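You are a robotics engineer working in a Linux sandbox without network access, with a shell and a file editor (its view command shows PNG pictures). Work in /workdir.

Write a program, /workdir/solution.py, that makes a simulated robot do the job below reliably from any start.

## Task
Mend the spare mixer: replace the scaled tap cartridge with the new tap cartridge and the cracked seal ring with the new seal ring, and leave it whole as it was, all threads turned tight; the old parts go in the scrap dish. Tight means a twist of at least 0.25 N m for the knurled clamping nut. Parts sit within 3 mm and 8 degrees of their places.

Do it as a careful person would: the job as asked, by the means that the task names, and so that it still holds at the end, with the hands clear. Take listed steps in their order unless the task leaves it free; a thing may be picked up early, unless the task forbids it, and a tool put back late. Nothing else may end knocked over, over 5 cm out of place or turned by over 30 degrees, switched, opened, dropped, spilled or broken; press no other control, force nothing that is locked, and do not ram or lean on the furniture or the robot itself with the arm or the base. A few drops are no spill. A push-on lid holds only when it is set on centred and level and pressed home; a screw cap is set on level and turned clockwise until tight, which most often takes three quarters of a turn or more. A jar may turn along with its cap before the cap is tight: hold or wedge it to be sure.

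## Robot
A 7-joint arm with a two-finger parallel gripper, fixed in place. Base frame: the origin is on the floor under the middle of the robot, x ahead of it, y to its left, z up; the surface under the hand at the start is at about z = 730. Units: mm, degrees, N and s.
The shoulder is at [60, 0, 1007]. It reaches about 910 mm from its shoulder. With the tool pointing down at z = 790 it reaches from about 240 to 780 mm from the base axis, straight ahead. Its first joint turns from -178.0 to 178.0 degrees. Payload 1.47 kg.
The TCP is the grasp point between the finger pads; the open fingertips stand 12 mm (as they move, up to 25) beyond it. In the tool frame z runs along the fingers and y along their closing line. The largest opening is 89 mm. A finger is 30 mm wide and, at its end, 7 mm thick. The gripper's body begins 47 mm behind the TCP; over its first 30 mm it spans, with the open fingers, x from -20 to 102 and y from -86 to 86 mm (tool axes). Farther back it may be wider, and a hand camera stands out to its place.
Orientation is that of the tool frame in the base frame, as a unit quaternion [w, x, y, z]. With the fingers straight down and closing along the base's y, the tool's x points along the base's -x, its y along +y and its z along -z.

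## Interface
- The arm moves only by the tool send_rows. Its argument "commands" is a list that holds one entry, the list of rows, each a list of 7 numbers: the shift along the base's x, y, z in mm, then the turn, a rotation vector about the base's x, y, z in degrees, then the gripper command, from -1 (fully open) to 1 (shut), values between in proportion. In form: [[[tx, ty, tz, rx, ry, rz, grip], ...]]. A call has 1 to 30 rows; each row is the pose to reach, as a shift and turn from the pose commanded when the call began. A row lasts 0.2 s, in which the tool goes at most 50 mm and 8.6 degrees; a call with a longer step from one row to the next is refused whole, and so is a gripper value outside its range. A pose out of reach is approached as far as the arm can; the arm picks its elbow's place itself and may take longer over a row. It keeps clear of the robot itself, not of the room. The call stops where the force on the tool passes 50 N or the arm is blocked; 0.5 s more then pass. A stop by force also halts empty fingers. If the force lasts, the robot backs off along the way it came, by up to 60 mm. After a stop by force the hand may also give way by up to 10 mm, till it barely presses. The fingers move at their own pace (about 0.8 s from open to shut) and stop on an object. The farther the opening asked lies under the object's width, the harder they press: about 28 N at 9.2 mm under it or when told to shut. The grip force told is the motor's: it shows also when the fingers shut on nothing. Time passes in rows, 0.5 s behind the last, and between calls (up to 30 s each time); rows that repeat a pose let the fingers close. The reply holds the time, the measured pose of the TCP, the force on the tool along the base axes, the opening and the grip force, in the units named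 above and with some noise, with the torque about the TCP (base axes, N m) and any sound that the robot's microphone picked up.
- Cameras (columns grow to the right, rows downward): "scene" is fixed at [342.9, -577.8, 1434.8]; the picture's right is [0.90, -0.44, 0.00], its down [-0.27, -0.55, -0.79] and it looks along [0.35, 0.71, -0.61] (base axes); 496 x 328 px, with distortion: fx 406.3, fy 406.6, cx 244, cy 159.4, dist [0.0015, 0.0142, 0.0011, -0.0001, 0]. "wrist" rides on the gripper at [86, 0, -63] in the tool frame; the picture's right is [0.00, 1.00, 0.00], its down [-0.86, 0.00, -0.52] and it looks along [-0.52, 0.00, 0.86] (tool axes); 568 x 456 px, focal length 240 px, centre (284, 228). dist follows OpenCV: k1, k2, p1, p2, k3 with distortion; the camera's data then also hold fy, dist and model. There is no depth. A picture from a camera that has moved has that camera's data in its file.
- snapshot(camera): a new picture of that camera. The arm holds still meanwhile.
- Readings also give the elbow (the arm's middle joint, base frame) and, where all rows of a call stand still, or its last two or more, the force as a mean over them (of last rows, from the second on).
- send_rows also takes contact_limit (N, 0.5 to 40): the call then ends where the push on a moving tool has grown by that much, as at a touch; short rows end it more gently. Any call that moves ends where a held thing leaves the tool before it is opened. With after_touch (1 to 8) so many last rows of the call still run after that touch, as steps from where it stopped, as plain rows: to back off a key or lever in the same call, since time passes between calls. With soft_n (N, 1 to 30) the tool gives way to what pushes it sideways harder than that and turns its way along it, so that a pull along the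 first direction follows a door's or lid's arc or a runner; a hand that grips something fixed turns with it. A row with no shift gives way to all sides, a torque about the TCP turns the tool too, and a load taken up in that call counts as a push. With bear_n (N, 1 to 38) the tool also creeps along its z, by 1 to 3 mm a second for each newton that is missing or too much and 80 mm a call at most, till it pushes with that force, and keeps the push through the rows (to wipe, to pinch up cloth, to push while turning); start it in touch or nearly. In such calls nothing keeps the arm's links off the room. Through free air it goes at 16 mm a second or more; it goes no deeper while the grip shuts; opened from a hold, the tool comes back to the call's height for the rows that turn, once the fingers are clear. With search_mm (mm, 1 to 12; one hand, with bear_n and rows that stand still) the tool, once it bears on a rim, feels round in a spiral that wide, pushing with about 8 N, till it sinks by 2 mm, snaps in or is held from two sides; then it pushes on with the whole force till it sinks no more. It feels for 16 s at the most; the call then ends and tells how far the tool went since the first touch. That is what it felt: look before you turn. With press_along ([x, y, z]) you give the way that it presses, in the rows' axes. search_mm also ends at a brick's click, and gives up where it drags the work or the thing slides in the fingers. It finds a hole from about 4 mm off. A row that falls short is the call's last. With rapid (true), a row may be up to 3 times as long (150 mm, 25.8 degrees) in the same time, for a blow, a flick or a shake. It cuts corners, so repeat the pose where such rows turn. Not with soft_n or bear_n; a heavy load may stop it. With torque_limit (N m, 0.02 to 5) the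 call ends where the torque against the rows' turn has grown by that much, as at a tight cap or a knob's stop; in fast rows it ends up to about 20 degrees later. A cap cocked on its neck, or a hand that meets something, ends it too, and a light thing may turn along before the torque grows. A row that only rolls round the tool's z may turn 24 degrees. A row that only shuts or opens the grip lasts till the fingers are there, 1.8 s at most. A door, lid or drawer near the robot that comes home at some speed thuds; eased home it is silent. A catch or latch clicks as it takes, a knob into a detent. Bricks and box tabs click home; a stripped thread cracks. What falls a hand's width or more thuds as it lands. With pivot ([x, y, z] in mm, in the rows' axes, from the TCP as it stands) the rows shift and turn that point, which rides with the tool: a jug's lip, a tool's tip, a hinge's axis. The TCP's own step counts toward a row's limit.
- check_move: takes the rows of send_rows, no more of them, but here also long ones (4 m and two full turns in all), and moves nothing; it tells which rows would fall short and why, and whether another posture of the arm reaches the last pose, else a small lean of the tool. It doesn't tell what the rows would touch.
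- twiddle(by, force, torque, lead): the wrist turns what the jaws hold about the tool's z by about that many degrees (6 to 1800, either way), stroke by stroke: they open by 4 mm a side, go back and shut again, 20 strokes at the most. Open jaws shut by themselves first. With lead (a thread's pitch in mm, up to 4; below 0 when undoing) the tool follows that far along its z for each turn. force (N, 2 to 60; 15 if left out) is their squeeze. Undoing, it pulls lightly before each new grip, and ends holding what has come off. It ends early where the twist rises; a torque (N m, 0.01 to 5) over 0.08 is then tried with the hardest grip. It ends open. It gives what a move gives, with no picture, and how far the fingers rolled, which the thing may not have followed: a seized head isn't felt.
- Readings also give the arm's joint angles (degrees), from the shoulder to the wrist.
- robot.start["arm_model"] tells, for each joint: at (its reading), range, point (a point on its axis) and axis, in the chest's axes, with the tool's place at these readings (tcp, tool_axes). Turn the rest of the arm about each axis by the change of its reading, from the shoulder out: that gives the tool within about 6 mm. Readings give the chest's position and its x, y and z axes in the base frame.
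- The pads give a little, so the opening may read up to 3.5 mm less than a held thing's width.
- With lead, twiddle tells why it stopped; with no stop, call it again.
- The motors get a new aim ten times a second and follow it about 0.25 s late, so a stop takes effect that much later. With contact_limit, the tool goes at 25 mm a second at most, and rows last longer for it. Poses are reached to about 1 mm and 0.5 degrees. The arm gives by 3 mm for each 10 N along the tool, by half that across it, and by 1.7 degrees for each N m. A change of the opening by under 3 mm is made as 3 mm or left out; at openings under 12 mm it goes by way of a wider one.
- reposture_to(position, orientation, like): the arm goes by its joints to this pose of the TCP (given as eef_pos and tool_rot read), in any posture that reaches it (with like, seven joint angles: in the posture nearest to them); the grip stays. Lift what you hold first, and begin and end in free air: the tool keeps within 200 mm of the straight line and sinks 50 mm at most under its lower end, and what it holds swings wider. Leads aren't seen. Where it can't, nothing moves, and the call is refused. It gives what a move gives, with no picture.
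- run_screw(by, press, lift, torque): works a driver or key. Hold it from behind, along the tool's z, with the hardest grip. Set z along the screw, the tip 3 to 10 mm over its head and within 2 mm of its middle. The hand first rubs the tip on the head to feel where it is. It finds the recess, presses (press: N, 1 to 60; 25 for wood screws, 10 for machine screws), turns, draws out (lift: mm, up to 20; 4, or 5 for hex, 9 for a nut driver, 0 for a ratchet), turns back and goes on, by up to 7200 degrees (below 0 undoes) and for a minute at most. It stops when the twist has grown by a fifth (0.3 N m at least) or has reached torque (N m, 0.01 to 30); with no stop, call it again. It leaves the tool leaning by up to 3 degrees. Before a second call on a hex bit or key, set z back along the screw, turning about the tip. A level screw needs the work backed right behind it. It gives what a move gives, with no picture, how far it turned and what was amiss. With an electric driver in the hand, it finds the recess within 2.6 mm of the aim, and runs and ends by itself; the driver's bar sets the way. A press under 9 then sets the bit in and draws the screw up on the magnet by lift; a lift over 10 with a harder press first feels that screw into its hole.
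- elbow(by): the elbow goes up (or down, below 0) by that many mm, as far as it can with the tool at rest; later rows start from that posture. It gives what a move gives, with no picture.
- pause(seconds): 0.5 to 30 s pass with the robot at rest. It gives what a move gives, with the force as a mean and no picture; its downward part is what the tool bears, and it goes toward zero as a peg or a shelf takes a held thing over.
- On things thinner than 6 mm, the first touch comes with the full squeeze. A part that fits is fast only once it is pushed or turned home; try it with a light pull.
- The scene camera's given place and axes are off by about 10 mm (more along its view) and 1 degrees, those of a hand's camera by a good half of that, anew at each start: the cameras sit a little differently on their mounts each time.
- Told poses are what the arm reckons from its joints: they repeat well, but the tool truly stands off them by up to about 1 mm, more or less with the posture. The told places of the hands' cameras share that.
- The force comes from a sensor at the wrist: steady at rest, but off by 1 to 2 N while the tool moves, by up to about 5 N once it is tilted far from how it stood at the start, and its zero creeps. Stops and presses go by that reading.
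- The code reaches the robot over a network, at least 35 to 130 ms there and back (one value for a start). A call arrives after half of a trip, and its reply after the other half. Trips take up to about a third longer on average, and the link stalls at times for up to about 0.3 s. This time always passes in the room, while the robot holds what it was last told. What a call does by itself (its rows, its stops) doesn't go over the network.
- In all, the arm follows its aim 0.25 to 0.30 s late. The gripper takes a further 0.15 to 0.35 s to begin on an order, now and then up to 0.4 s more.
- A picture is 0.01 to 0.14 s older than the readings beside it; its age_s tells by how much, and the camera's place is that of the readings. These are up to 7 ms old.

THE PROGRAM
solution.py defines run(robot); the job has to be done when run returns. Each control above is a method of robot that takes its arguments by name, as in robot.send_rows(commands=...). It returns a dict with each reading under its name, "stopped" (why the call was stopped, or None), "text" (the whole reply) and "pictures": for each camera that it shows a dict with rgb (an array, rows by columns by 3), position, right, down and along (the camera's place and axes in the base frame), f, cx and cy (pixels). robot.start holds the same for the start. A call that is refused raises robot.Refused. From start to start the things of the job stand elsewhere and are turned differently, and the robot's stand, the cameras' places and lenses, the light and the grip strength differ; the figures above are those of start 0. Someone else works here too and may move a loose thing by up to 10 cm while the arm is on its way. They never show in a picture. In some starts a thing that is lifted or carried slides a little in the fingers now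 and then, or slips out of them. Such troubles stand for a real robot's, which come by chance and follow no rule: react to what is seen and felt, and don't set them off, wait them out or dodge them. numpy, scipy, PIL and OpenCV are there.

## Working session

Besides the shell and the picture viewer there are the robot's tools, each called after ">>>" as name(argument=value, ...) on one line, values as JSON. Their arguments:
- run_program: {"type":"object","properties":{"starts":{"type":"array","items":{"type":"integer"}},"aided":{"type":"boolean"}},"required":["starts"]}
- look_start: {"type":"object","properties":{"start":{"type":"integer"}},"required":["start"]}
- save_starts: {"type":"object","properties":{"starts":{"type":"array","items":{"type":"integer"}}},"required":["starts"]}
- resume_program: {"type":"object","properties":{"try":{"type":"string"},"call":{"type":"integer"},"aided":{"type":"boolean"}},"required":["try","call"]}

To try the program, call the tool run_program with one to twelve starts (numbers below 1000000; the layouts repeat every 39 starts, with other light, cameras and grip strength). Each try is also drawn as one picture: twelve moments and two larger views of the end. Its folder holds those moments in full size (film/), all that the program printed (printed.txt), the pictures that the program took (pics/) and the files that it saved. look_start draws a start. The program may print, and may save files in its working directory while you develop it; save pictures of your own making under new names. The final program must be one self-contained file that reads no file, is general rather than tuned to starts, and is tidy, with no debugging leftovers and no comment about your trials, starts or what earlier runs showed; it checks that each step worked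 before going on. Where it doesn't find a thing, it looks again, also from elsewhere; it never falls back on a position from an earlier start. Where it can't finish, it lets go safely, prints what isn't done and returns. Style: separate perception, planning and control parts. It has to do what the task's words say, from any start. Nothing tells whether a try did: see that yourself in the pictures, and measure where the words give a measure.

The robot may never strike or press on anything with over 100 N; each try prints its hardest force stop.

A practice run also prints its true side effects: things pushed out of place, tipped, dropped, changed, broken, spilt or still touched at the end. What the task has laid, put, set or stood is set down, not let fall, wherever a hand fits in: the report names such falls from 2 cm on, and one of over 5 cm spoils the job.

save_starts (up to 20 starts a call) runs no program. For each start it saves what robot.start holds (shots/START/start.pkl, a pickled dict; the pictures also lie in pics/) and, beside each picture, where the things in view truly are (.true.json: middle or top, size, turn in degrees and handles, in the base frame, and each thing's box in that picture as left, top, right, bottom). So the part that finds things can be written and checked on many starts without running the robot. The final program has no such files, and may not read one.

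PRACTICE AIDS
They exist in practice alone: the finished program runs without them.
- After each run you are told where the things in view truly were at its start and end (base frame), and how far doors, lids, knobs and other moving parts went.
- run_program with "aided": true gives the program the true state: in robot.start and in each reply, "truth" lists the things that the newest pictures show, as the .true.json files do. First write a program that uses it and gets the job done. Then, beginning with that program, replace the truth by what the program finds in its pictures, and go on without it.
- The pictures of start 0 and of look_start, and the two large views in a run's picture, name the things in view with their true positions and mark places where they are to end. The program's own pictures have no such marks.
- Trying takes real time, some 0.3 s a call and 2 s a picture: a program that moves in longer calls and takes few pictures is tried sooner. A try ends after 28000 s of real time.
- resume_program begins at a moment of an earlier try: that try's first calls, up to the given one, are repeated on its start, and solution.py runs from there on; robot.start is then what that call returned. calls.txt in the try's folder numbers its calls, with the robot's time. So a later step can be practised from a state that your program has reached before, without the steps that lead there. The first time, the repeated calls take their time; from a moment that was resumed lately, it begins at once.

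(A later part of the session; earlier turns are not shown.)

```bash
cd /workdir; ls; ls src dev; wc -l src/*; cat src/0_head.py src/1_geometry.py
```

```text
dev
pics
runs
shots
solution.py
src
start0
tmp
dev:
base.py
e1.py
e10.py
e11.py
e12.py
e13.py
e14.py
e15.py
e16.py
e17.py
e18.py
e19.py
e2.py
e20.py
e21.py
e22.py
e3.py
e4.py
e5.py
e6.py
e7.py
e8.py
e9.py
lay.py
lib.py
meas.py
mt.py
t1.py
t2.py
t3.py
t4.py
t5.py

src:
0_head.py
1_geometry.py
2_shapes.py
3_perception.py
4_planning.py
   17 src/0_head.py
  211 src/1_geometry.py
  188 src/2_shapes.py
  338 src/3_perception.py
  304 src/4_planning.py
 1058 total
"""Mend a mixer tap: strip it, renew its cartridge and seal ring, and put it together again.

The parts of this file: geometry, the things, perception, planning, control, the skills that join
those three, and the job.  Units are mm, degrees, N and N m.  A pose is a 4 x 4 matrix in the
robot's base frame.
"""
import itertools
from collections import namedtuple

import cv2
import numpy as np
from scipy.spatial import ConvexHull
from scipy.spatial.transform import Rotation


class Trouble(Exception):
    """A step did not work out."""


# =====================================================================================
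# Geometry
# =====================================================================================

UP = np.array([0.0, 0.0, 1.0])


def wrap(angle):
    return (angle + 180.0) % 360.0 - 180.0


def unit(vector):
    vector = np.asarray(vector, float)
    return vector / np.maximum(np.linalg.norm(vector, axis=-1, keepdims=True), 1e-9)


def heading(vector):
    return float(np.degrees(np.arctan2(vector[1], vector[0])))


def level(angle):
    """The level unit vector with this heading."""
    return np.array([np.cos(np.radians(angle)), np.sin(np.radians(angle)), 0.0])


def shift(x, y=0.0, z=0.0):
    pose = np.eye(4)
    pose[:3, 3] = x if np.ndim(x) else (x, y, z)
    return pose


def turn(x, y=0.0, z=0.0):
    """The pose that turns by this rotation vector."""
    pose = np.eye(4)
    pose[:3, :3] = cv2.Rodrigues(np.radians(np.array(x if np.ndim(x) else (x, y, z), float)))[0]
    return pose


def upright(x, y, z, yaw=0.0):
    return shift(x, y, z) @ turn(0, 0, yaw)


def inverse(pose):
    result = np.eye(4)
    result[:3, :3] = pose[:3, :3].T
    result[:3, 3] = -pose[:3, :3].T @ pose[:3, 3]
    return result


def apply(pose, points):
    return np.asarray(points, float) @ pose[:3, :3].T + pose[:3, 3]


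def turn_between(start, end):
    """The rotation vector, in base axes, that turns one pose into the other."""
    return Rotation.from_matrix(end[:3, :3] @ start[:3, :3].T).as_rotvec(degrees=True)


def turned_about(pose, point, vector):
    return shift(point) @ turn(vector) @ shift(-np.asarray(point)) @ pose


def tilt_of(pose):
    return float(np.degrees(np.arccos(np.clip(pose[2, 2], -1.0, 1.0))))


def apart(one, other):
    return float(np.linalg.norm(one[:3, 3] - other[:3, 3]))


class Lathe:
    """A solid of revolution about its z axis, from a closed outline of (radius, z) corners."""

    CELL = 0.25

    def __init__(self, outline, rims=(), flanks=(), pose=None):
        """Rims and flanks list the corners and sides of the outline that show as edges."""
        self.outline = np.array(outline, float)
        self.rims, self.flanks = rims, flanks
        self.pose = np.eye(4) if pose is None else pose
        self.radius = self.outline[:, 0].max()
        self.low, self.high = self.outline[:, 1].min(), self.outline[:, 1].max()
        both = np.vstack([self.outline, self.outline[::-1] * (-1, 1)]) - (0, self.low)
        cells = np.round(both / self.CELL).astype(np.int32) + 4
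        solid = np.zeros((cells[:, 1].max() + 5, cells[:, 0].max() + 5), np.uint8)
        count = len(self.outline)
        cv2.fillPoly(solid, [cells[:count]], 1)
        cv2.fillPoly(solid, [cells[count:]], 1)
        self.solid = cv2.erode(solid, np.ones((5, 5), np.uint8)) > 0

    def edges(self, eye, step):
        points, tangents = [np.empty((0, 3))], [np.empty((0, 3))]
        for radius, z in self.outline[list(self.rims)]:
            angle = np.linspace(0, 2 * np.pi, max(12, int(2 * np.pi * radius / step)), False)
            cos, sin = np.cos(angle), np.sin(angle)
            points.append(np.c_[radius * cos, radius * sin, 0 * cos + z])
            tangents.append(np.c_[-sin, cos, 0 * cos])
        for index in self.flanks:
            (r0, z0), (r1, z1) = self.outline[index], self.outline[index + 1]
            grazing = (r0 + (r1 - r0) / (z1 - z0) * (eye[2] - z0)) / max(np.hypot(*eye[:2]), 1e-6)
            if abs(grazing) < 0.98:
                for side in (-1, 1):
                    out = level(heading(eye) + side * np.degrees(np.arccos(grazing)))
                    line = sample_line(out * r0 + UP * z0, out * r1 + UP * z1, step)
                    points.append(line[0])
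                    tangents.append(line[1])
        return np.vstack(points), np.vstack(tangents)

    def hides(self, points, eye):
        reach = np.array([self.radius, self.radius])
        near, far = crossing(points, eye, np.r_[-reach, self.low], np.r_[reach, self.high])
        hidden = far > near
        share = near[hidden, None] + (far - near)[hidden, None] * np.linspace(0.01, 0.99, 36)
        spots = points[hidden, None] + (eye - points[hidden])[:, None] * share[..., None]
        column = np.round(np.hypot(spots[..., 0], spots[..., 1]) / self.CELL).astype(int) + 4
        row = np.round((spots[..., 2] - self.low) / self.CELL).astype(int) + 4
        hidden[hidden] = self.solid[row, np.minimum(column, self.solid.shape[1] - 1)].any(axis=1)
        return hidden

    def distance(self, points):
        """The distance to the cylinder that holds the solid, below zero inside."""
        side = np.hypot(points[:, 0], points[:, 1]) - self.radius
        end = np.maximum(self.low - points[:, 2], points[:, 2] - self.high)
        return np.hypot(side.clip(0), end.clip(0)) + np.maximum(side, end).clip(None, 0)

    def skin(self, step):
        """Points all over the cylinder that holds the solid."""
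        angle = np.linspace(0, 2 * np.pi, int(2 * np.pi * self.radius / step) + 4, False)
        return np.array([(self.radius * np.cos(a), self.radius * np.sin(a), z)
                         for z in spread_over(self.low, self.high, step) for a in angle])


class Block:
    """A box between two corners; of its edges, those of the named kinds show."""

    def __init__(self, low, high, shown=("top", "sides", "foot"), pose=None):
        self.low, self.high = np.minimum(low, high) * 1.0, np.maximum(low, high) * 1.0
        self.shown = shown
        self.pose = np.eye(4) if pose is None else pose

    def edges(self, eye, step):
        (x0, y0, z0), (x1, y1, z1) = self.low, self.high
        corners = [(x0, y0), (x1, y0), (x1, y1), (x0, y1), (x0, y0)]
        lines = [(np.empty((0, 3)), np.empty((0, 3)))]
        for one, other in zip(corners, corners[1:]):
            ends = {"top": ((*one, z1), (*other, z1)), "foot": ((*one, z0), (*other, z0)),
                    "sides": ((*one, z0), (*one, z1))}
            lines += [sample_line(*ends[kind], step) for kind in self.shown]
        return np.vstack([line[0] for line in lines]), np.vstack([line[1] for line in lines])

    def hides(self, points, eye):
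        near, far = crossing(points, eye, self.low + 0.3, self.high - 0.3)
        return far > near

    def distance(self, points):
        outside = np.maximum(self.low - points, points - self.high)
        return np.linalg.norm(outside.clip(0), axis=1) + outside.max(axis=1).clip(None, 0)

    def skin(self, step):
        axes = [spread_over(low, high, step) for low, high in zip(self.low, self.high)]
        points = np.stack(np.meshgrid(*axes), axis=-1).reshape(-1, 3)
        return points[((points == self.low) | (points == self.high)).any(axis=1)]


def spread_over(low, high, step):
    return np.linspace(low, high, int(np.ceil((high - low) / step)) + 1)


def skin_of(shape, step):
    return np.vstack([apply(solid.pose, solid.skin(step)) for solid in shape])


def sample_line(start, end, step):
    """Evenly spread points of a line, and its direction at each."""
    start, end = np.array(start, float), np.array(end, float)
    count = int(round(np.linalg.norm(end - start) / step))
    share = (np.arange(count) + 0.5) / max(count, 1)
    return start + share[:, None] * (end - start), np.tile(unit(end - start), (count, 1))


def crossing(points, eye, low, high):
    """Where the sight lines from the points (0) to the eye (1) enter and leave a box."""
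    ray = eye - points
    ray = np.where(np.abs(ray) < 1e-9, 1e-9, ray)
    one, other = (low - points) / ray, (high - points) / ray
    return (np.maximum(np.minimum(one, other).max(axis=1), 0.0),
            np.minimum(np.maximum(one, other).min(axis=1), 1.0))


def hidden_by(things, points, eye):
    """Which points the eye can't see behind the things, each a shape with its pose."""
    hidden = np.zeros(len(points), bool)
    for shape, pose in things:
        for solid in shape:
            back = inverse(pose @ solid.pose)
            hidden[~hidden] = solid.hides(apply(back, points[~hidden]), apply(back, eye))
    return hidden


def visible_edges(shape, pose, eye, step, others=()):
    """Points on a shape's edges that the eye sees, and their directions, in the shape's frame."""
    points, tangents = [], []
    for solid in shape:
        spots, along = solid.edges(apply(inverse(pose @ solid.pose), eye), step)
        points.append(apply(solid.pose, spots))
        tangents.append(along @ solid.pose[:3, :3].T)
    points, tangents = np.vstack(points), np.vstack(tangents)
    seen = ~hidden_by([(shape, pose), *others], apply(pose, points), eye)
    return points[seen], tangents[seen]
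```

```bash
cd /workdir; cat src/2_shapes.py
```

```text
# =====================================================================================
# The things: a part's frame lies in the middle of its underside, x towards the spout
# =====================================================================================

TABLE = 730.0
DISH_FLOOR = 4.0
NECK_TOP = 118.0
SHOULDER = 38.0
THREAD_PITCH = 1.5


def rod(radius, length, pose, **edges):
    return Lathe([(0, 0), (radius, 0), (radius, length), (0, length)], pose=pose, **edges)


def mixer_shape():
    solids = [Block((-47.5, -40, 35), (47.5, 40, 38.6), ("top",)),
              rod(26.2, 7, shift(0, 0, 39), rims=(2,)),
              rod(22, 56, shift(0, 0, 46)),
              Lathe([(0, 102), (20, 102), (20, NECK_TOP), (18, NECK_TOP), (18, 103), (0, 103)], (3,)),
              rod(10.5, 146, shift(12, 0, 70.5) @ turn(0, 77, 0), flanks=(1,)),
              rod(13, 44, shift(167, 0, 69))]
    for side in (-1, 1):
        solids += [Block((44 * side, -40, 0), (47.5 * side, 40, 38.6), ("sides", "foot")),
                   Block((47.5 * side, -12.2, 0), (70 * side, 12.2, 1.8), ("top",))]
    return solids


def handle_shape():
    dots = [rod(2.7, 1, shift(4, side, 25), rims=(2,)) for side in (-6, 6)]
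    return [Lathe([(0, 0), (21.9, 0), (21.9, 19), (21, 24.6), (12, 25.5), (0, 25.5)], (1, 3), (1,)),
            Block((20, -7.8, 14), (100, 7.8, 20.3), ("top",)), *dots]


def dome_shape():
    return [Lathe([(24, 0), (26.6, 0), (26.6, 24), (25, 32), (21.5, 38), (15, 41), (13.4, 41),
                   (13.4, 38), (24, 28)], (1, 6), (1, 2))]


def nut_shape():
    return [Lathe([(20, 0), (23.4, 0), (23.3, 23), (12.6, 23), (12.6, 19), (20, 19)], (1, 2, 3), (1,))]


def cartridge_shape():
    """Body, neck, square stem, and last the rib that keys it."""
    return [rod(17.3, SHOULDER, np.eye(4), rims=(1, 2), flanks=(1,)),
            rod(12, 12, shift(0, 0, SHOULDER), rims=(1, 2), flanks=(1,)),
            Block((-4.5, -4.5, 50), (4.5, 4.5, 68), ("top", "sides")),
            Block((-2.7, -19.3, 19), (2.7, -17, SHOULDER))]


def ring_shape():
    return [Lathe([(20.4, 0), (23.6, 0), (23.6, 8), (20.4, 8)], (0, 1, 2, 3), (1,))]


def dish_shape():
    solids = [Block((-80, -60, 0), (80, 60, DISH_FLOOR), ())]
    for side in (-1, 1):
        solids += [Block((-80, 57.5 * side, 0), (80, 60 * side, 27.5), ("top",)),
                   Block((77.5 * side, -60, 0), (80 * side, 60, 27.5), ("top",))]
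    return solids


def card_shape():
    """The instruction card: its frame lies in the middle of its lower edge, x towards its back."""
    lean = turn(0, 27, 0)
    return [Block((0, -210, 0), (0.7, 210, 297), ("top", "sides"), lean),
            Block((0, -210, 0), (0.1, 210, 0.1), ("foot",), lean),
            Block((0.7, -210, 30), (60, 210, 297), (), lean)]


def fingertip(opening):
    """How far the fingertips stand beyond the TCP."""
    return float(np.interp(opening, (0, 20, 35, 45, 55, 70, 89), (24.2, 25.1, 24.4, 23.5, 21.9, 18.7, 12)))


def finger_shape(opening):
    half, tip = opening / 2, fingertip(opening)
    return [Block((-15, side * half, tip - near), (15, side * (half + thickness), tip - far))
            for side in (-1, 1) for thickness, near, far in ((7, 0, 11), (14, 11, tip + 47))]


def palm_shape(opening):
    """The hand behind its fingers: body, side plate, wrist, and the knuckles at this opening."""
    knuckle, depth = 53 + 0.4 * opening, -42 - 0.33 * opening
    return [Block((-25, -54, -47), (32, 54, -85)), Block((-37, -53, -85), (38, 53, -190)),
            Block((-58, -40, -85), (-33, 40, -123)), rod(42, 100, shift(0, 0, -290)),
            *(Block((-8, side * inner, depth + low), (8, side * outer, depth - 12))
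              for side in (-1, 1)
              for inner, outer, low in ((opening / 2, knuckle - 18, 28), (45, knuckle, 8)))]


def camera_shape():
    return [Block((76, -16, -66), (112, 16, -103)), Block((38, -6, -90), (80, 6, -130))]


# How the fingers take a part: the opening in the hold and on the way in, the height of the
# fingertips and of the pinch over its underside, the hand's turns about its axis, and how far
# beside that axis the hand is.
Grip = namedtuple("Grip", "width opening tips pinch spins aside", defaults=(0.0,))
ALL_ROUND = tuple(range(0, 360, 15))


def within(span):
    """The hand's turns that bring the closing line so near to the part's y axis."""
    return tuple(spin for spin in ALL_ROUND if abs(wrap(2 * spin)) <= 2 * span)


HANDLE_GRIP = Grip(44, 64, 3, 12, within(30))
DOME_GRIP = Grip(52.6, 72, 5.5, 16, ALL_ROUND)
NUT_GRIP = Grip(47, 64, 4.5, 12, ALL_ROUND)
BODY_GRIP = Grip(34.7, 54, 29, 24, tuple(spin + 90 for spin in within(45)))
STEM_GRIP = Grip(9.4, 26, 52, 59, within(0) + tuple(spin + 90 for spin in within(0)))
WALL_GRIP = Grip(9.8, 24, 2.5, 6, ALL_ROUND, 18.0)
ROUND_GRIP = Grip(47.4, 62, 1.5, 4, ALL_ROUND)


class Thing:
    """Something on the table, with the pose that it is believed to have (None if unknown)."""

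    def __init__(self, name, shape, colour, grip=None, seat=None, yaws=(0,)):
        """Seat is its height in the mixer; yaws are the turns in which it looks different."""
        self.name, self.shape, self.colour = name, shape, colour
        self.grip, self.seat, self.yaws = grip, seat, yaws
        self.skin = skin_of(shape, 8)
        self.centre = (self.skin.min(axis=0) + self.skin.max(axis=0)) / 2
        self.radius = float(np.linalg.norm(self.skin - self.centre, axis=1).max())
        self.pose = None

    @property
    def middle(self):
        return apply(self.pose, self.centre)

    @property
    def points(self):
        return apply(self.pose, self.skin)


class World:
    """All that is known of the table and of what is on it."""

    def __init__(self):
        turns = tuple(range(0, 360, 10))
        self.mixer = Thing("mixer", mixer_shape(), "blue", yaws=turns)
        self.card = Thing("card", card_shape(), "grey")
        self.dish = Thing("scrap dish", dish_shape(), "red", yaws=turns[:18])
        self.handle = Thing("handle", handle_shape(), "plain", HANDLE_GRIP, 146, turns)
        self.dome = Thing("dome cover", dome_shape(), "plain", DOME_GRIP, 104)
        self.nut = Thing("clamping nut", nut_shape(), "brass", NUT_GRIP, 111)
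        self.old_ring = Thing("cracked ring", ring_shape(), "dark", WALL_GRIP, 102)
        self.new_ring = Thing("new ring", ring_shape(), "dark", WALL_GRIP, 102)
        self.old_cartridge = Thing("scaled cartridge", cartridge_shape(), "plain", BODY_GRIP, 92)
        self.new_cartridge = Thing("new cartridge", cartridge_shape(), "blue", BODY_GRIP, 92)
        self.things = [thing for thing in vars(self).values()]
        self.rim = None

    def known(self, *left_out):
        return [thing for thing in self.things if thing.pose is not None and thing not in left_out]

    def around(self, *left_out):
        """The shapes and poses of the other things."""
        return [(thing.shape, thing.pose) for thing in self.known(*left_out)]

    def seat(self, part):
        return self.mixer.pose @ shift(0, 0, part.seat)

    def on_mixer(self, thing):
        local = apply(inverse(self.mixer.pose), thing.middle)
        return thing is self.mixer or (np.hypot(*local[:2]) < 45 and local[2] > 90)

    def stack(self):
        """The mixer and the parts that are on it."""
        return [thing for thing in self.known() if self.on_mixer(thing)]

    def within_dish(self, points):
        """How far inside the dish's walls the points are, seen from above."""
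        if self.dish.pose is None:
            return np.full(np.shape(points)[:-1], -np.inf)
        return ((77.5, 57.5) - np.abs(apply(inverse(self.dish.pose), points)[..., :2])).min(axis=-1)

    def floor_at(self, point):
        return TABLE + DISH_FLOOR * float(self.within_dish(point) > 0)

    def within_table(self, points):
        """How far inside the table's rim the points are, seen from above."""
        return -(points[..., :2] @ self.rim[:, :2].T + self.rim[:, 2]).max(axis=-1)
```

```bash
cd /workdir; cat src/3_perception.py
```

```text
# =====================================================================================
# Perception
# =====================================================================================

ON_TABLE = (4, 4, 0, 0, 0, 5)
ON_AXIS = (0.7, 0.7, 3, 0.5, 0.5, 4)
HANGING = (3, 3, 3, 8, 8, 0)
IN_HAND = (4, 0.5, 4, 0.5, 6, 2)
SURE = 0.3


def ramp(values, low, high):
    return ((values - low) / (high - low)).clip(0, 1)


def slopes_of(image):
    smooth = cv2.GaussianBlur(image, (0, 0), 0.8)
    return [np.atleast_3d(cv2.Sobel(smooth, cv2.CV_32F, *order, scale=0.125))
            for order in ((1, 0), (0, 1))]


def bearing_of(across, down, faint):
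    """The edges' direction as a doubled angle, of length one where they are far from faint."""
    peak = cv2.dilate((across ** 2 + down ** 2).sum(axis=2), np.ones((3, 3), np.uint8))
    double = np.dstack([(across ** 2 - down ** 2).sum(axis=2), 2 * (across * down).sum(axis=2)])
    return double / (peak + faint ** 2)[..., None]


def read_at(image, pixels):
    """The picture's values at an array of pixels, interpolated."""
    flat = pixels.reshape(-1, 2)
    padded = np.zeros(((len(flat) // 1024 + 1) * 1024, 2), np.float32)
    padded[:len(flat)] = flat
    values = cv2.remap(image, padded.reshape(-1, 1024, 2), None, cv2.INTER_LINEAR)
    return values.reshape(len(padded), -1)[:len(flat)].reshape(pixels.shape[:-1] + image.shape[2:])


class View:
    """A picture with its camera's pose, prepared for finding edges and colours."""

    def __init__(self, picture, camera, hand, table_colour):
        """The hand is the shape, with its pose, that stands in the way whatever is looked at."""
        self.camera, self.hand = camera, hand
        self.focal, self.centre = picture["f"], np.array([picture["cx"], picture["cy"]])
        rgb = np.asarray(picture["rgb"]).astype(np.float32)
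        self.size = np.array(rgb.shape[1::-1])
        scaled = rgb / np.float32(table_colour * np.median(rgb.mean(axis=2)) / table_colour.mean())
        red, green, blue = cv2.split(scaled)
        self.slopes = slopes_of(cv2.merge([(red + green + blue) / 3, 0.9 * (blue - red),
                                           0.9 * (green - (red + blue) / 2)]))
        energy = sum(slope ** 2 for slope in self.slopes).sum(axis=2)
        self.faint = 3.0 * float(np.sqrt(np.percentile(energy, 30)))
        red, green, blue = cv2.split(np.log(cv2.GaussianBlur(scaled, (0, 0), 0.7) + 0.07))
        self.light, self.blueness, self.redness = (red + green + blue) / 3, blue - red, red - green
        self.fields = {}

    @property
    def eye(self):
        return self.camera[:3, 3]

    def project(self, points):
        local = (points - self.eye) @ self.camera[:3, :3]
        return self.centre + self.focal * local[..., :2] / np.maximum(local[..., 2:], 1.0)

    def shows(self, points, margin=4):
        pixels = self.project(points)
        ahead = (points - self.eye) @ self.camera[:3, 2] > 20
        return ahead & ((pixels > margin) & (pixels < self.size - 1 - margin)).all(axis=-1)

    def on_plane(self, pixels, z):
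        """The points at this height that the pixels show."""
        rays = np.c_[(pixels - self.centre) / self.focal, np.ones(len(pixels))] @ self.camera[:3, :3].T
        return self.eye + rays * (z - self.eye[2]) / np.minimum(rays[:, 2:], -1e-3)

    def pixel_size(self, point):
        return np.linalg.norm(point - self.eye) / self.focal

    def paint(self, colour):
        """How much each pixel looks like this colour, from 0 to 1; shadows do not count."""
        if colour == "blue":
            return ramp(self.blueness, 0.3, 0.6)
        if colour == "red":
            return ramp(self.redness, 0.4, 0.75)
        if colour == "brass":
            return ramp(-self.blueness, 0.25, 0.55) * (1 - self.paint("red"))
        if colour == "grey":
            return ramp(cv2.GaussianBlur(self.blueness, (0, 0), 1.0), 0.05, 0.13)
        if colour == "dark":
            surround = cv2.morphologyEx(self.light, cv2.MORPH_CLOSE, np.ones((25, 25), np.uint8))
            return ramp(surround - self.light, 0.2, 0.7) * (1 - self.paint("blue"))
        if colour == "plain":
            return np.maximum(self.paint("grey"), self.paint("dark")) * (1 - self.paint("blue"))
        tint = [cv2.GaussianBlur(part, (0, 0), 2.0) for part in (self.blueness, self.redness)]
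        return 1 - ramp(np.hypot(*tint), 0.06, 0.11)

    def spots(self, colour, z, others):
        """The points at this height that show the colour, but for those behind the others."""
        points = self.on_plane(2 * np.argwhere(self.paint(colour)[::2, ::2] > 0.5)[:, ::-1], z)
        points = points[np.hypot(points[:, 0], points[:, 1]) < 1200]
        return points[~hidden_by([self.hand, *others], points, self.eye)]

    def outline(self, shape, pose, others, spacing=3.0):
        """A shape's edge points in this picture (in the shape's frame) and their normals."""
        step = spacing * self.pixel_size(pose[:3, 3])
        points, tangents = visible_edges(shape, pose, self.eye, step, [self.hand, *others])
        shown = self.shows(apply(pose, points))
        points, tangents = points[shown], tangents[shown]
        along = unit(self.project(apply(pose, points + 0.2 * tangents))
                     - self.project(apply(pose, points)))
        return points, along[:, ::-1] * (1, -1)

    def agreement(self, pixels, normals, colour, blur):
        """How well the picture's edges run as the given ones do, from -1 to 1 for each pixel.

        The edges of patches in the colour count more than others.
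        """
        if (colour, blur) not in self.fields:
            field = bearing_of(*self.slopes, self.faint)
            if colour != "plain":
                field = (field + bearing_of(*slopes_of(self.paint(colour)), 0.05)) / 2
            self.fields[colour, blur] = cv2.GaussianBlur(field, (0, 0), blur).astype(np.float32)
        double = np.c_[normals[:, 0] ** 2 - normals[:, 1] ** 2, 2 * normals[:, 0] * normals[:, 1]]
        return (read_at(self.fields[colour, blur], pixels) * double).sum(axis=-1)

    def nearest_edges(self, pixels, normals, reach):
        """How far along each normal the likeliest edge lies, and how sure that edge is."""
        offsets = np.arange(-reach - 0.5, reach + 0.51, 0.5)
        spots = pixels[:, None] + offsets[:, None] * normals[:, None]
        side = normals[:, None, ::-1] * (1, -1)
        slope = sum(read_at(part, spots + aside * side) * normals[:, None, axis, None]
                    for axis, part in enumerate(self.slopes) for aside in (-1.0, 0.0, 1.0))
        strength = np.linalg.norm(slope, axis=2) / 3
        before, here, after = strength[:, :-2], strength[:, 1:-1], strength[:, 2:]
        merit = np.sqrt(here) * np.exp(-0.5 * (offsets[1:-1] / reach) ** 2)
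        merit *= (here >= before) & (here > after)
        best = np.arange(len(pixels)), merit.argmax(axis=1)
        before, here, after = before[best], here[best], after[best]
        fine = 0.25 * (after - before) / np.maximum(2 * here - before - after, 1e-9)
        sure = here ** 2 / (here ** 2 + self.faint ** 2) * (merit[best] > 0)
        return offsets[1:-1][best[1]] + fine.clip(-0.5, 0.5), sure


class Camera:
    """The hand's camera: makes views of its pictures and learns how it sits on the hand."""

    def __init__(self, picture, tool):
        """It starts from a picture in which the table lies under the hand."""
        told = shift(np.asarray(picture["position"]))
        axes = np.column_stack([picture[axis] for axis in ("right", "down", "along")])
        told[:3, :3] = Rotation.from_matrix(axes).as_matrix()
        self.mount = inverse(tool) @ told
        rgb = np.asarray(picture["rgb"])
        rows, columns = rgb.shape[:2]
        patch = rgb[rows // 4:rows // 2, columns // 3:2 * columns // 3]
        self.table_colour = np.median(cv2.blur(patch.astype(np.float32), (5, 5)), axis=(0, 1))

    def view(self, picture, tool, opening):
        hand = finger_shape(opening) + palm_shape(opening)
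        return View(picture, tool @ self.mount, (hand, tool), self.table_colour)

    def calibrate(self, shape, guess, views):
        """Fit a fixed shape and the camera's mount at once, and give the shape's pose."""
        pose, correction = fit(shape, guess, views, (8, 8, 0, 0, 0, 4), (), guess, (8, 8, 8, 1, 1, 1))
        self.mount = self.mount @ correction
        return pose


def grid(reach, step):
    """Level shifts that cover a square."""
    steps = spread_over(-reach, reach, step)
    return np.array([(x, y, 0.0) for x in steps for y in steps])


def best_slide(view, pixels, normals, reach):
    """The shift of an outline, within so many pixels, that lays it best on the picture's edges."""
    slides = grid(reach, 1.0)[:, :2]
    score = view.agreement(pixels + slides[:, None], normals, "plain", 1.2).mean(axis=1)
    return slides[(score * (1 - 0.15 * (slides ** 2).sum(axis=1) / reach ** 2)).argmax()]


def nudged(pose, change):
    return pose @ shift(change[:3]) @ turn(change[3:])


def fit(shape, guess, views, spread, others, frame, mount=None):
    """Lay a shape's edges on the pictures, and give its pose and a correction of the cameras.

    Spread is how far the guess may be off along and about the axes of the frame.  With such a
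    spread for the mount, the views' cameras are corrected as well.
    """
    prior = 1.0 / np.maximum(np.r_[spread, np.zeros(6) if mount is None else mount], 1e-5) ** 2
    cameras = [view.camera for view in views]
    state, pose = np.zeros(12), guess
    for stage, reach in enumerate((4.0, 3.0, 2.5, 2.0, 1.5)):
        sliding = mount is not None and stage == 0
        matches = []
        for view in views:
            points, normals = view.outline(shape, pose, others)
            if len(points) >= 6:
                pixels = view.project(apply(pose, points))
                pixels += best_slide(view, pixels, normals, 16) if sliding else 0
                offsets, sure = view.nearest_edges(pixels, normals, reach)
                matches.append((view, points, normals, (pixels * normals).sum(axis=1) + offsets, sure))
        if not matches:
            break
        for width in (30.0, 4.0, 2.0) if sliding else (0.6 * reach,) * 3:
            rows, misses, weights = (np.concatenate(part) for part in zip(
                *(linearise(nudged(frame, state[:6]), pose, *match) for match in matches)))
            weights = weights / (1 + (misses / width) ** 2) ** 2
            normal = rows.T @ (rows * weights[:, None])
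            state -= np.linalg.solve(normal + np.diag(prior), rows.T @ (weights * misses) + prior * state)
            pose = nudged(frame, state[:6]) @ inverse(frame) @ guess
            if mount is not None:
                for view, camera in zip(views, cameras):
                    view.camera = nudged(camera, state[6:])
    return pose, nudged(np.eye(4), state[6:])


def linearise(frame, pose, view, points, normals, targets, sure):
    """How far the edge points miss their edges, and how that changes with shape and camera."""
    world = apply(pose, points)
    local = apply(inverse(view.camera), world)
    pull = np.c_[normals, -(normals * local[:, :2]).sum(axis=1) / local[:, 2]] * view.focal / local[:, 2:]
    framed = pull @ view.camera[:3, :3].T @ frame[:3, :3]
    rows = np.c_[framed, np.radians(np.cross(apply(inverse(frame), world), framed)),
                 -pull, -np.radians(np.cross(local, pull))]
    return rows, (view.project(world) * normals).sum(axis=1) - targets, sure


def likeness(thing, pose, views, others, shifts=np.zeros((1, 3)), blur=0.5, spacing=3.0):
    """How well the pictures show the thing at this pose, for each of the shifts: 1 at best."""
    total, count = np.zeros(len(shifts)), 0
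    for view in views:
        points, normals = view.outline(thing.shape, pose, others, spacing)
        pixels = view.project(apply(pose, points) + shifts[:, None])
        total += view.agreement(pixels, normals, thing.colour, blur).sum(axis=1)
        count += len(points)
    return total / (count + 20 / spacing)


def best_pose(thing, guesses, spread, views, others, axes=np.eye(4)):
    """Fit the likeliest of the guesses, and give the best pose found with its likeness."""
    if len(guesses) > 4:
        guesses = sorted(guesses, key=lambda pose: -likeness(thing, pose, views, others, blur=1.2)[0])
    best = None, -1.0
    for guess in guesses[:4]:
        frame = shift(apply(guess, thing.centre) - axes[:3, 3]) @ axes
        pose, _ = fit(thing.shape, guess, views, spread, others, frame)
        score = likeness(thing, pose, views, others)[0]
        if score > best[1]:
            best = pose, score
    return best


def slid_home(thing, poses, reach, views, others):
    """Each pose slid over the table to where it is likeliest; of those, the four best."""
    found = []
    for pose in poses:
        step = max(1.5 * min(view.pixel_size(pose[:3, 3]) for view in views), reach / 20)
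        shifts = grid(reach, step)
        scores = likeness(thing, pose, views, others, shifts, 1.2, max(4.0, thing.radius / 20))
        found.append((scores.max(), shift(shifts[scores.argmax()]) @ pose))
    return [pose for _, pose in sorted(found, key=lambda entry: -entry[0])[:4]]


def patches(points, size):
    """The middles of the largest clusters among points on the table."""
    cell = 5.0
    edges = np.arange(-1200, 1201, cell)
    counts = np.histogram2d(points[:, 0], points[:, 1], (edges, edges))[0]
    density = cv2.GaussianBlur(counts, (0, 0), 0.6 * size / cell)
    peaks = np.argwhere((density == cv2.dilate(density, np.ones((5, 5), np.uint8))) & (density > 0.01))
    peaks = peaks[np.argsort(-density[tuple(peaks.T)])][:6]
    return [np.r_[edges[peak] + cell / 2, TABLE] for peak in peaks]


def search_table(thing, views, world):
    """Look for a thing wherever the pictures show its colour; give its pose and likeness."""
    others = world.around(thing)
    spots = np.vstack([view.spots(thing.colour, TABLE + min(thing.centre[2], 25), others) for view in views])
    size = min(thing.radius, 55)
    poses = [upright(*place[:2], TABLE if thing is world.dish else world.floor_at(place), yaw)
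             for place in patches(spots[world.within_table(spots) > 10], size) for yaw in thing.yaws]
    return best_pose(thing, slid_home(thing, poses, size, views, others), ON_TABLE, views, others)


def search_card(views, world):
    """Look for the card, which faces the robot from somewhere behind the mixer."""
    mixer = world.mixer.pose[:3, 3]
    ahead = upright(*mixer, heading(mixer))
    poses = [ahead @ upright(130, aside, 0, yaw) for aside in (-200, 0, 200) for yaw in range(-45, 46, 4)]
    others = world.around(world.card)
    return best_pose(world.card, slid_home(world.card, poses, 110, views, others), (8, 8, 0, 0, 0, 3),
                     views, others)


def table_rim(views):
    """The table's outline, as the lines of the hull round what is seen of it."""
    corners = []
    for view in views:
        bare = cv2.erode((view.paint("table") > 0.5).astype(np.uint8), np.ones((5, 5), np.uint8))
        outlines = cv2.findContours(bare, cv2.RETR_EXTERNAL, cv2.CHAIN_APPROX_NONE)[0]
        if outlines:
            corners.append(view.on_plane(max(outlines, key=cv2.contourArea)[:, 0], TABLE)[:, :2])
    return ConvexHull(np.vstack(corners)).equations


def rib_contrast(cartridge, views, others):
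    """For each heading, how plainly the pale rib shows there on the blue body; nan if unseen."""
    headings = np.arange(0, 360, 3.0)
    best = np.full(len(headings), np.nan)
    for view in views:
        def blueness(aside, radius):
            spots = np.array([[cartridge.pose[:3, 3] + radius * level(angle + aside) + UP * z
                               for z in (27, 31, 35)] for angle in headings])
            hidden = hidden_by([view.hand, *others], spots.reshape(-1, 3), view.eye).reshape(-1, 3)
            values = read_at(view.blueness, view.project(spots))
            return np.where(view.shows(spots) & ~hidden, values, np.nan).mean(axis=1)
        contrast = np.minimum(blueness(-22, 17.3), blueness(22, 17.3)) - blueness(0, 19)
        facing = np.abs(wrap(headings - heading(view.eye - cartridge.middle))) < 55
        best = np.fmax(best, np.where(facing, contrast, np.nan))
    return headings, best


def hanging_pose(cartridge, direction, tilt):
    """A ring that is hooked over a cartridge's shoulder and hangs down in this direction."""
    offset, height = np.interp(tilt, (0, 31), (8, 4)), np.interp(tilt, (0, 15, 35), (42, 38, 30))
    return (shift(cartridge[:3, 3]) @ turn(0, 0, direction) @ shift(offset, 0, height)
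            @ turn(0, tilt, 0) @ shift(0, 0, -4))


def ring_guesses(cartridge, lowest):
    """The ways in which a ring may sit on a cartridge, down to so far over its underside."""
    hanging = [hanging_pose(cartridge, direction, tilt)
               for direction in range(0, 360, 20) for tilt in (4, 18, 32)]
    return hanging + [shift(cartridge[:3, 3] + UP * z) for z in np.arange(lowest, SHOULDER, 4)]
```

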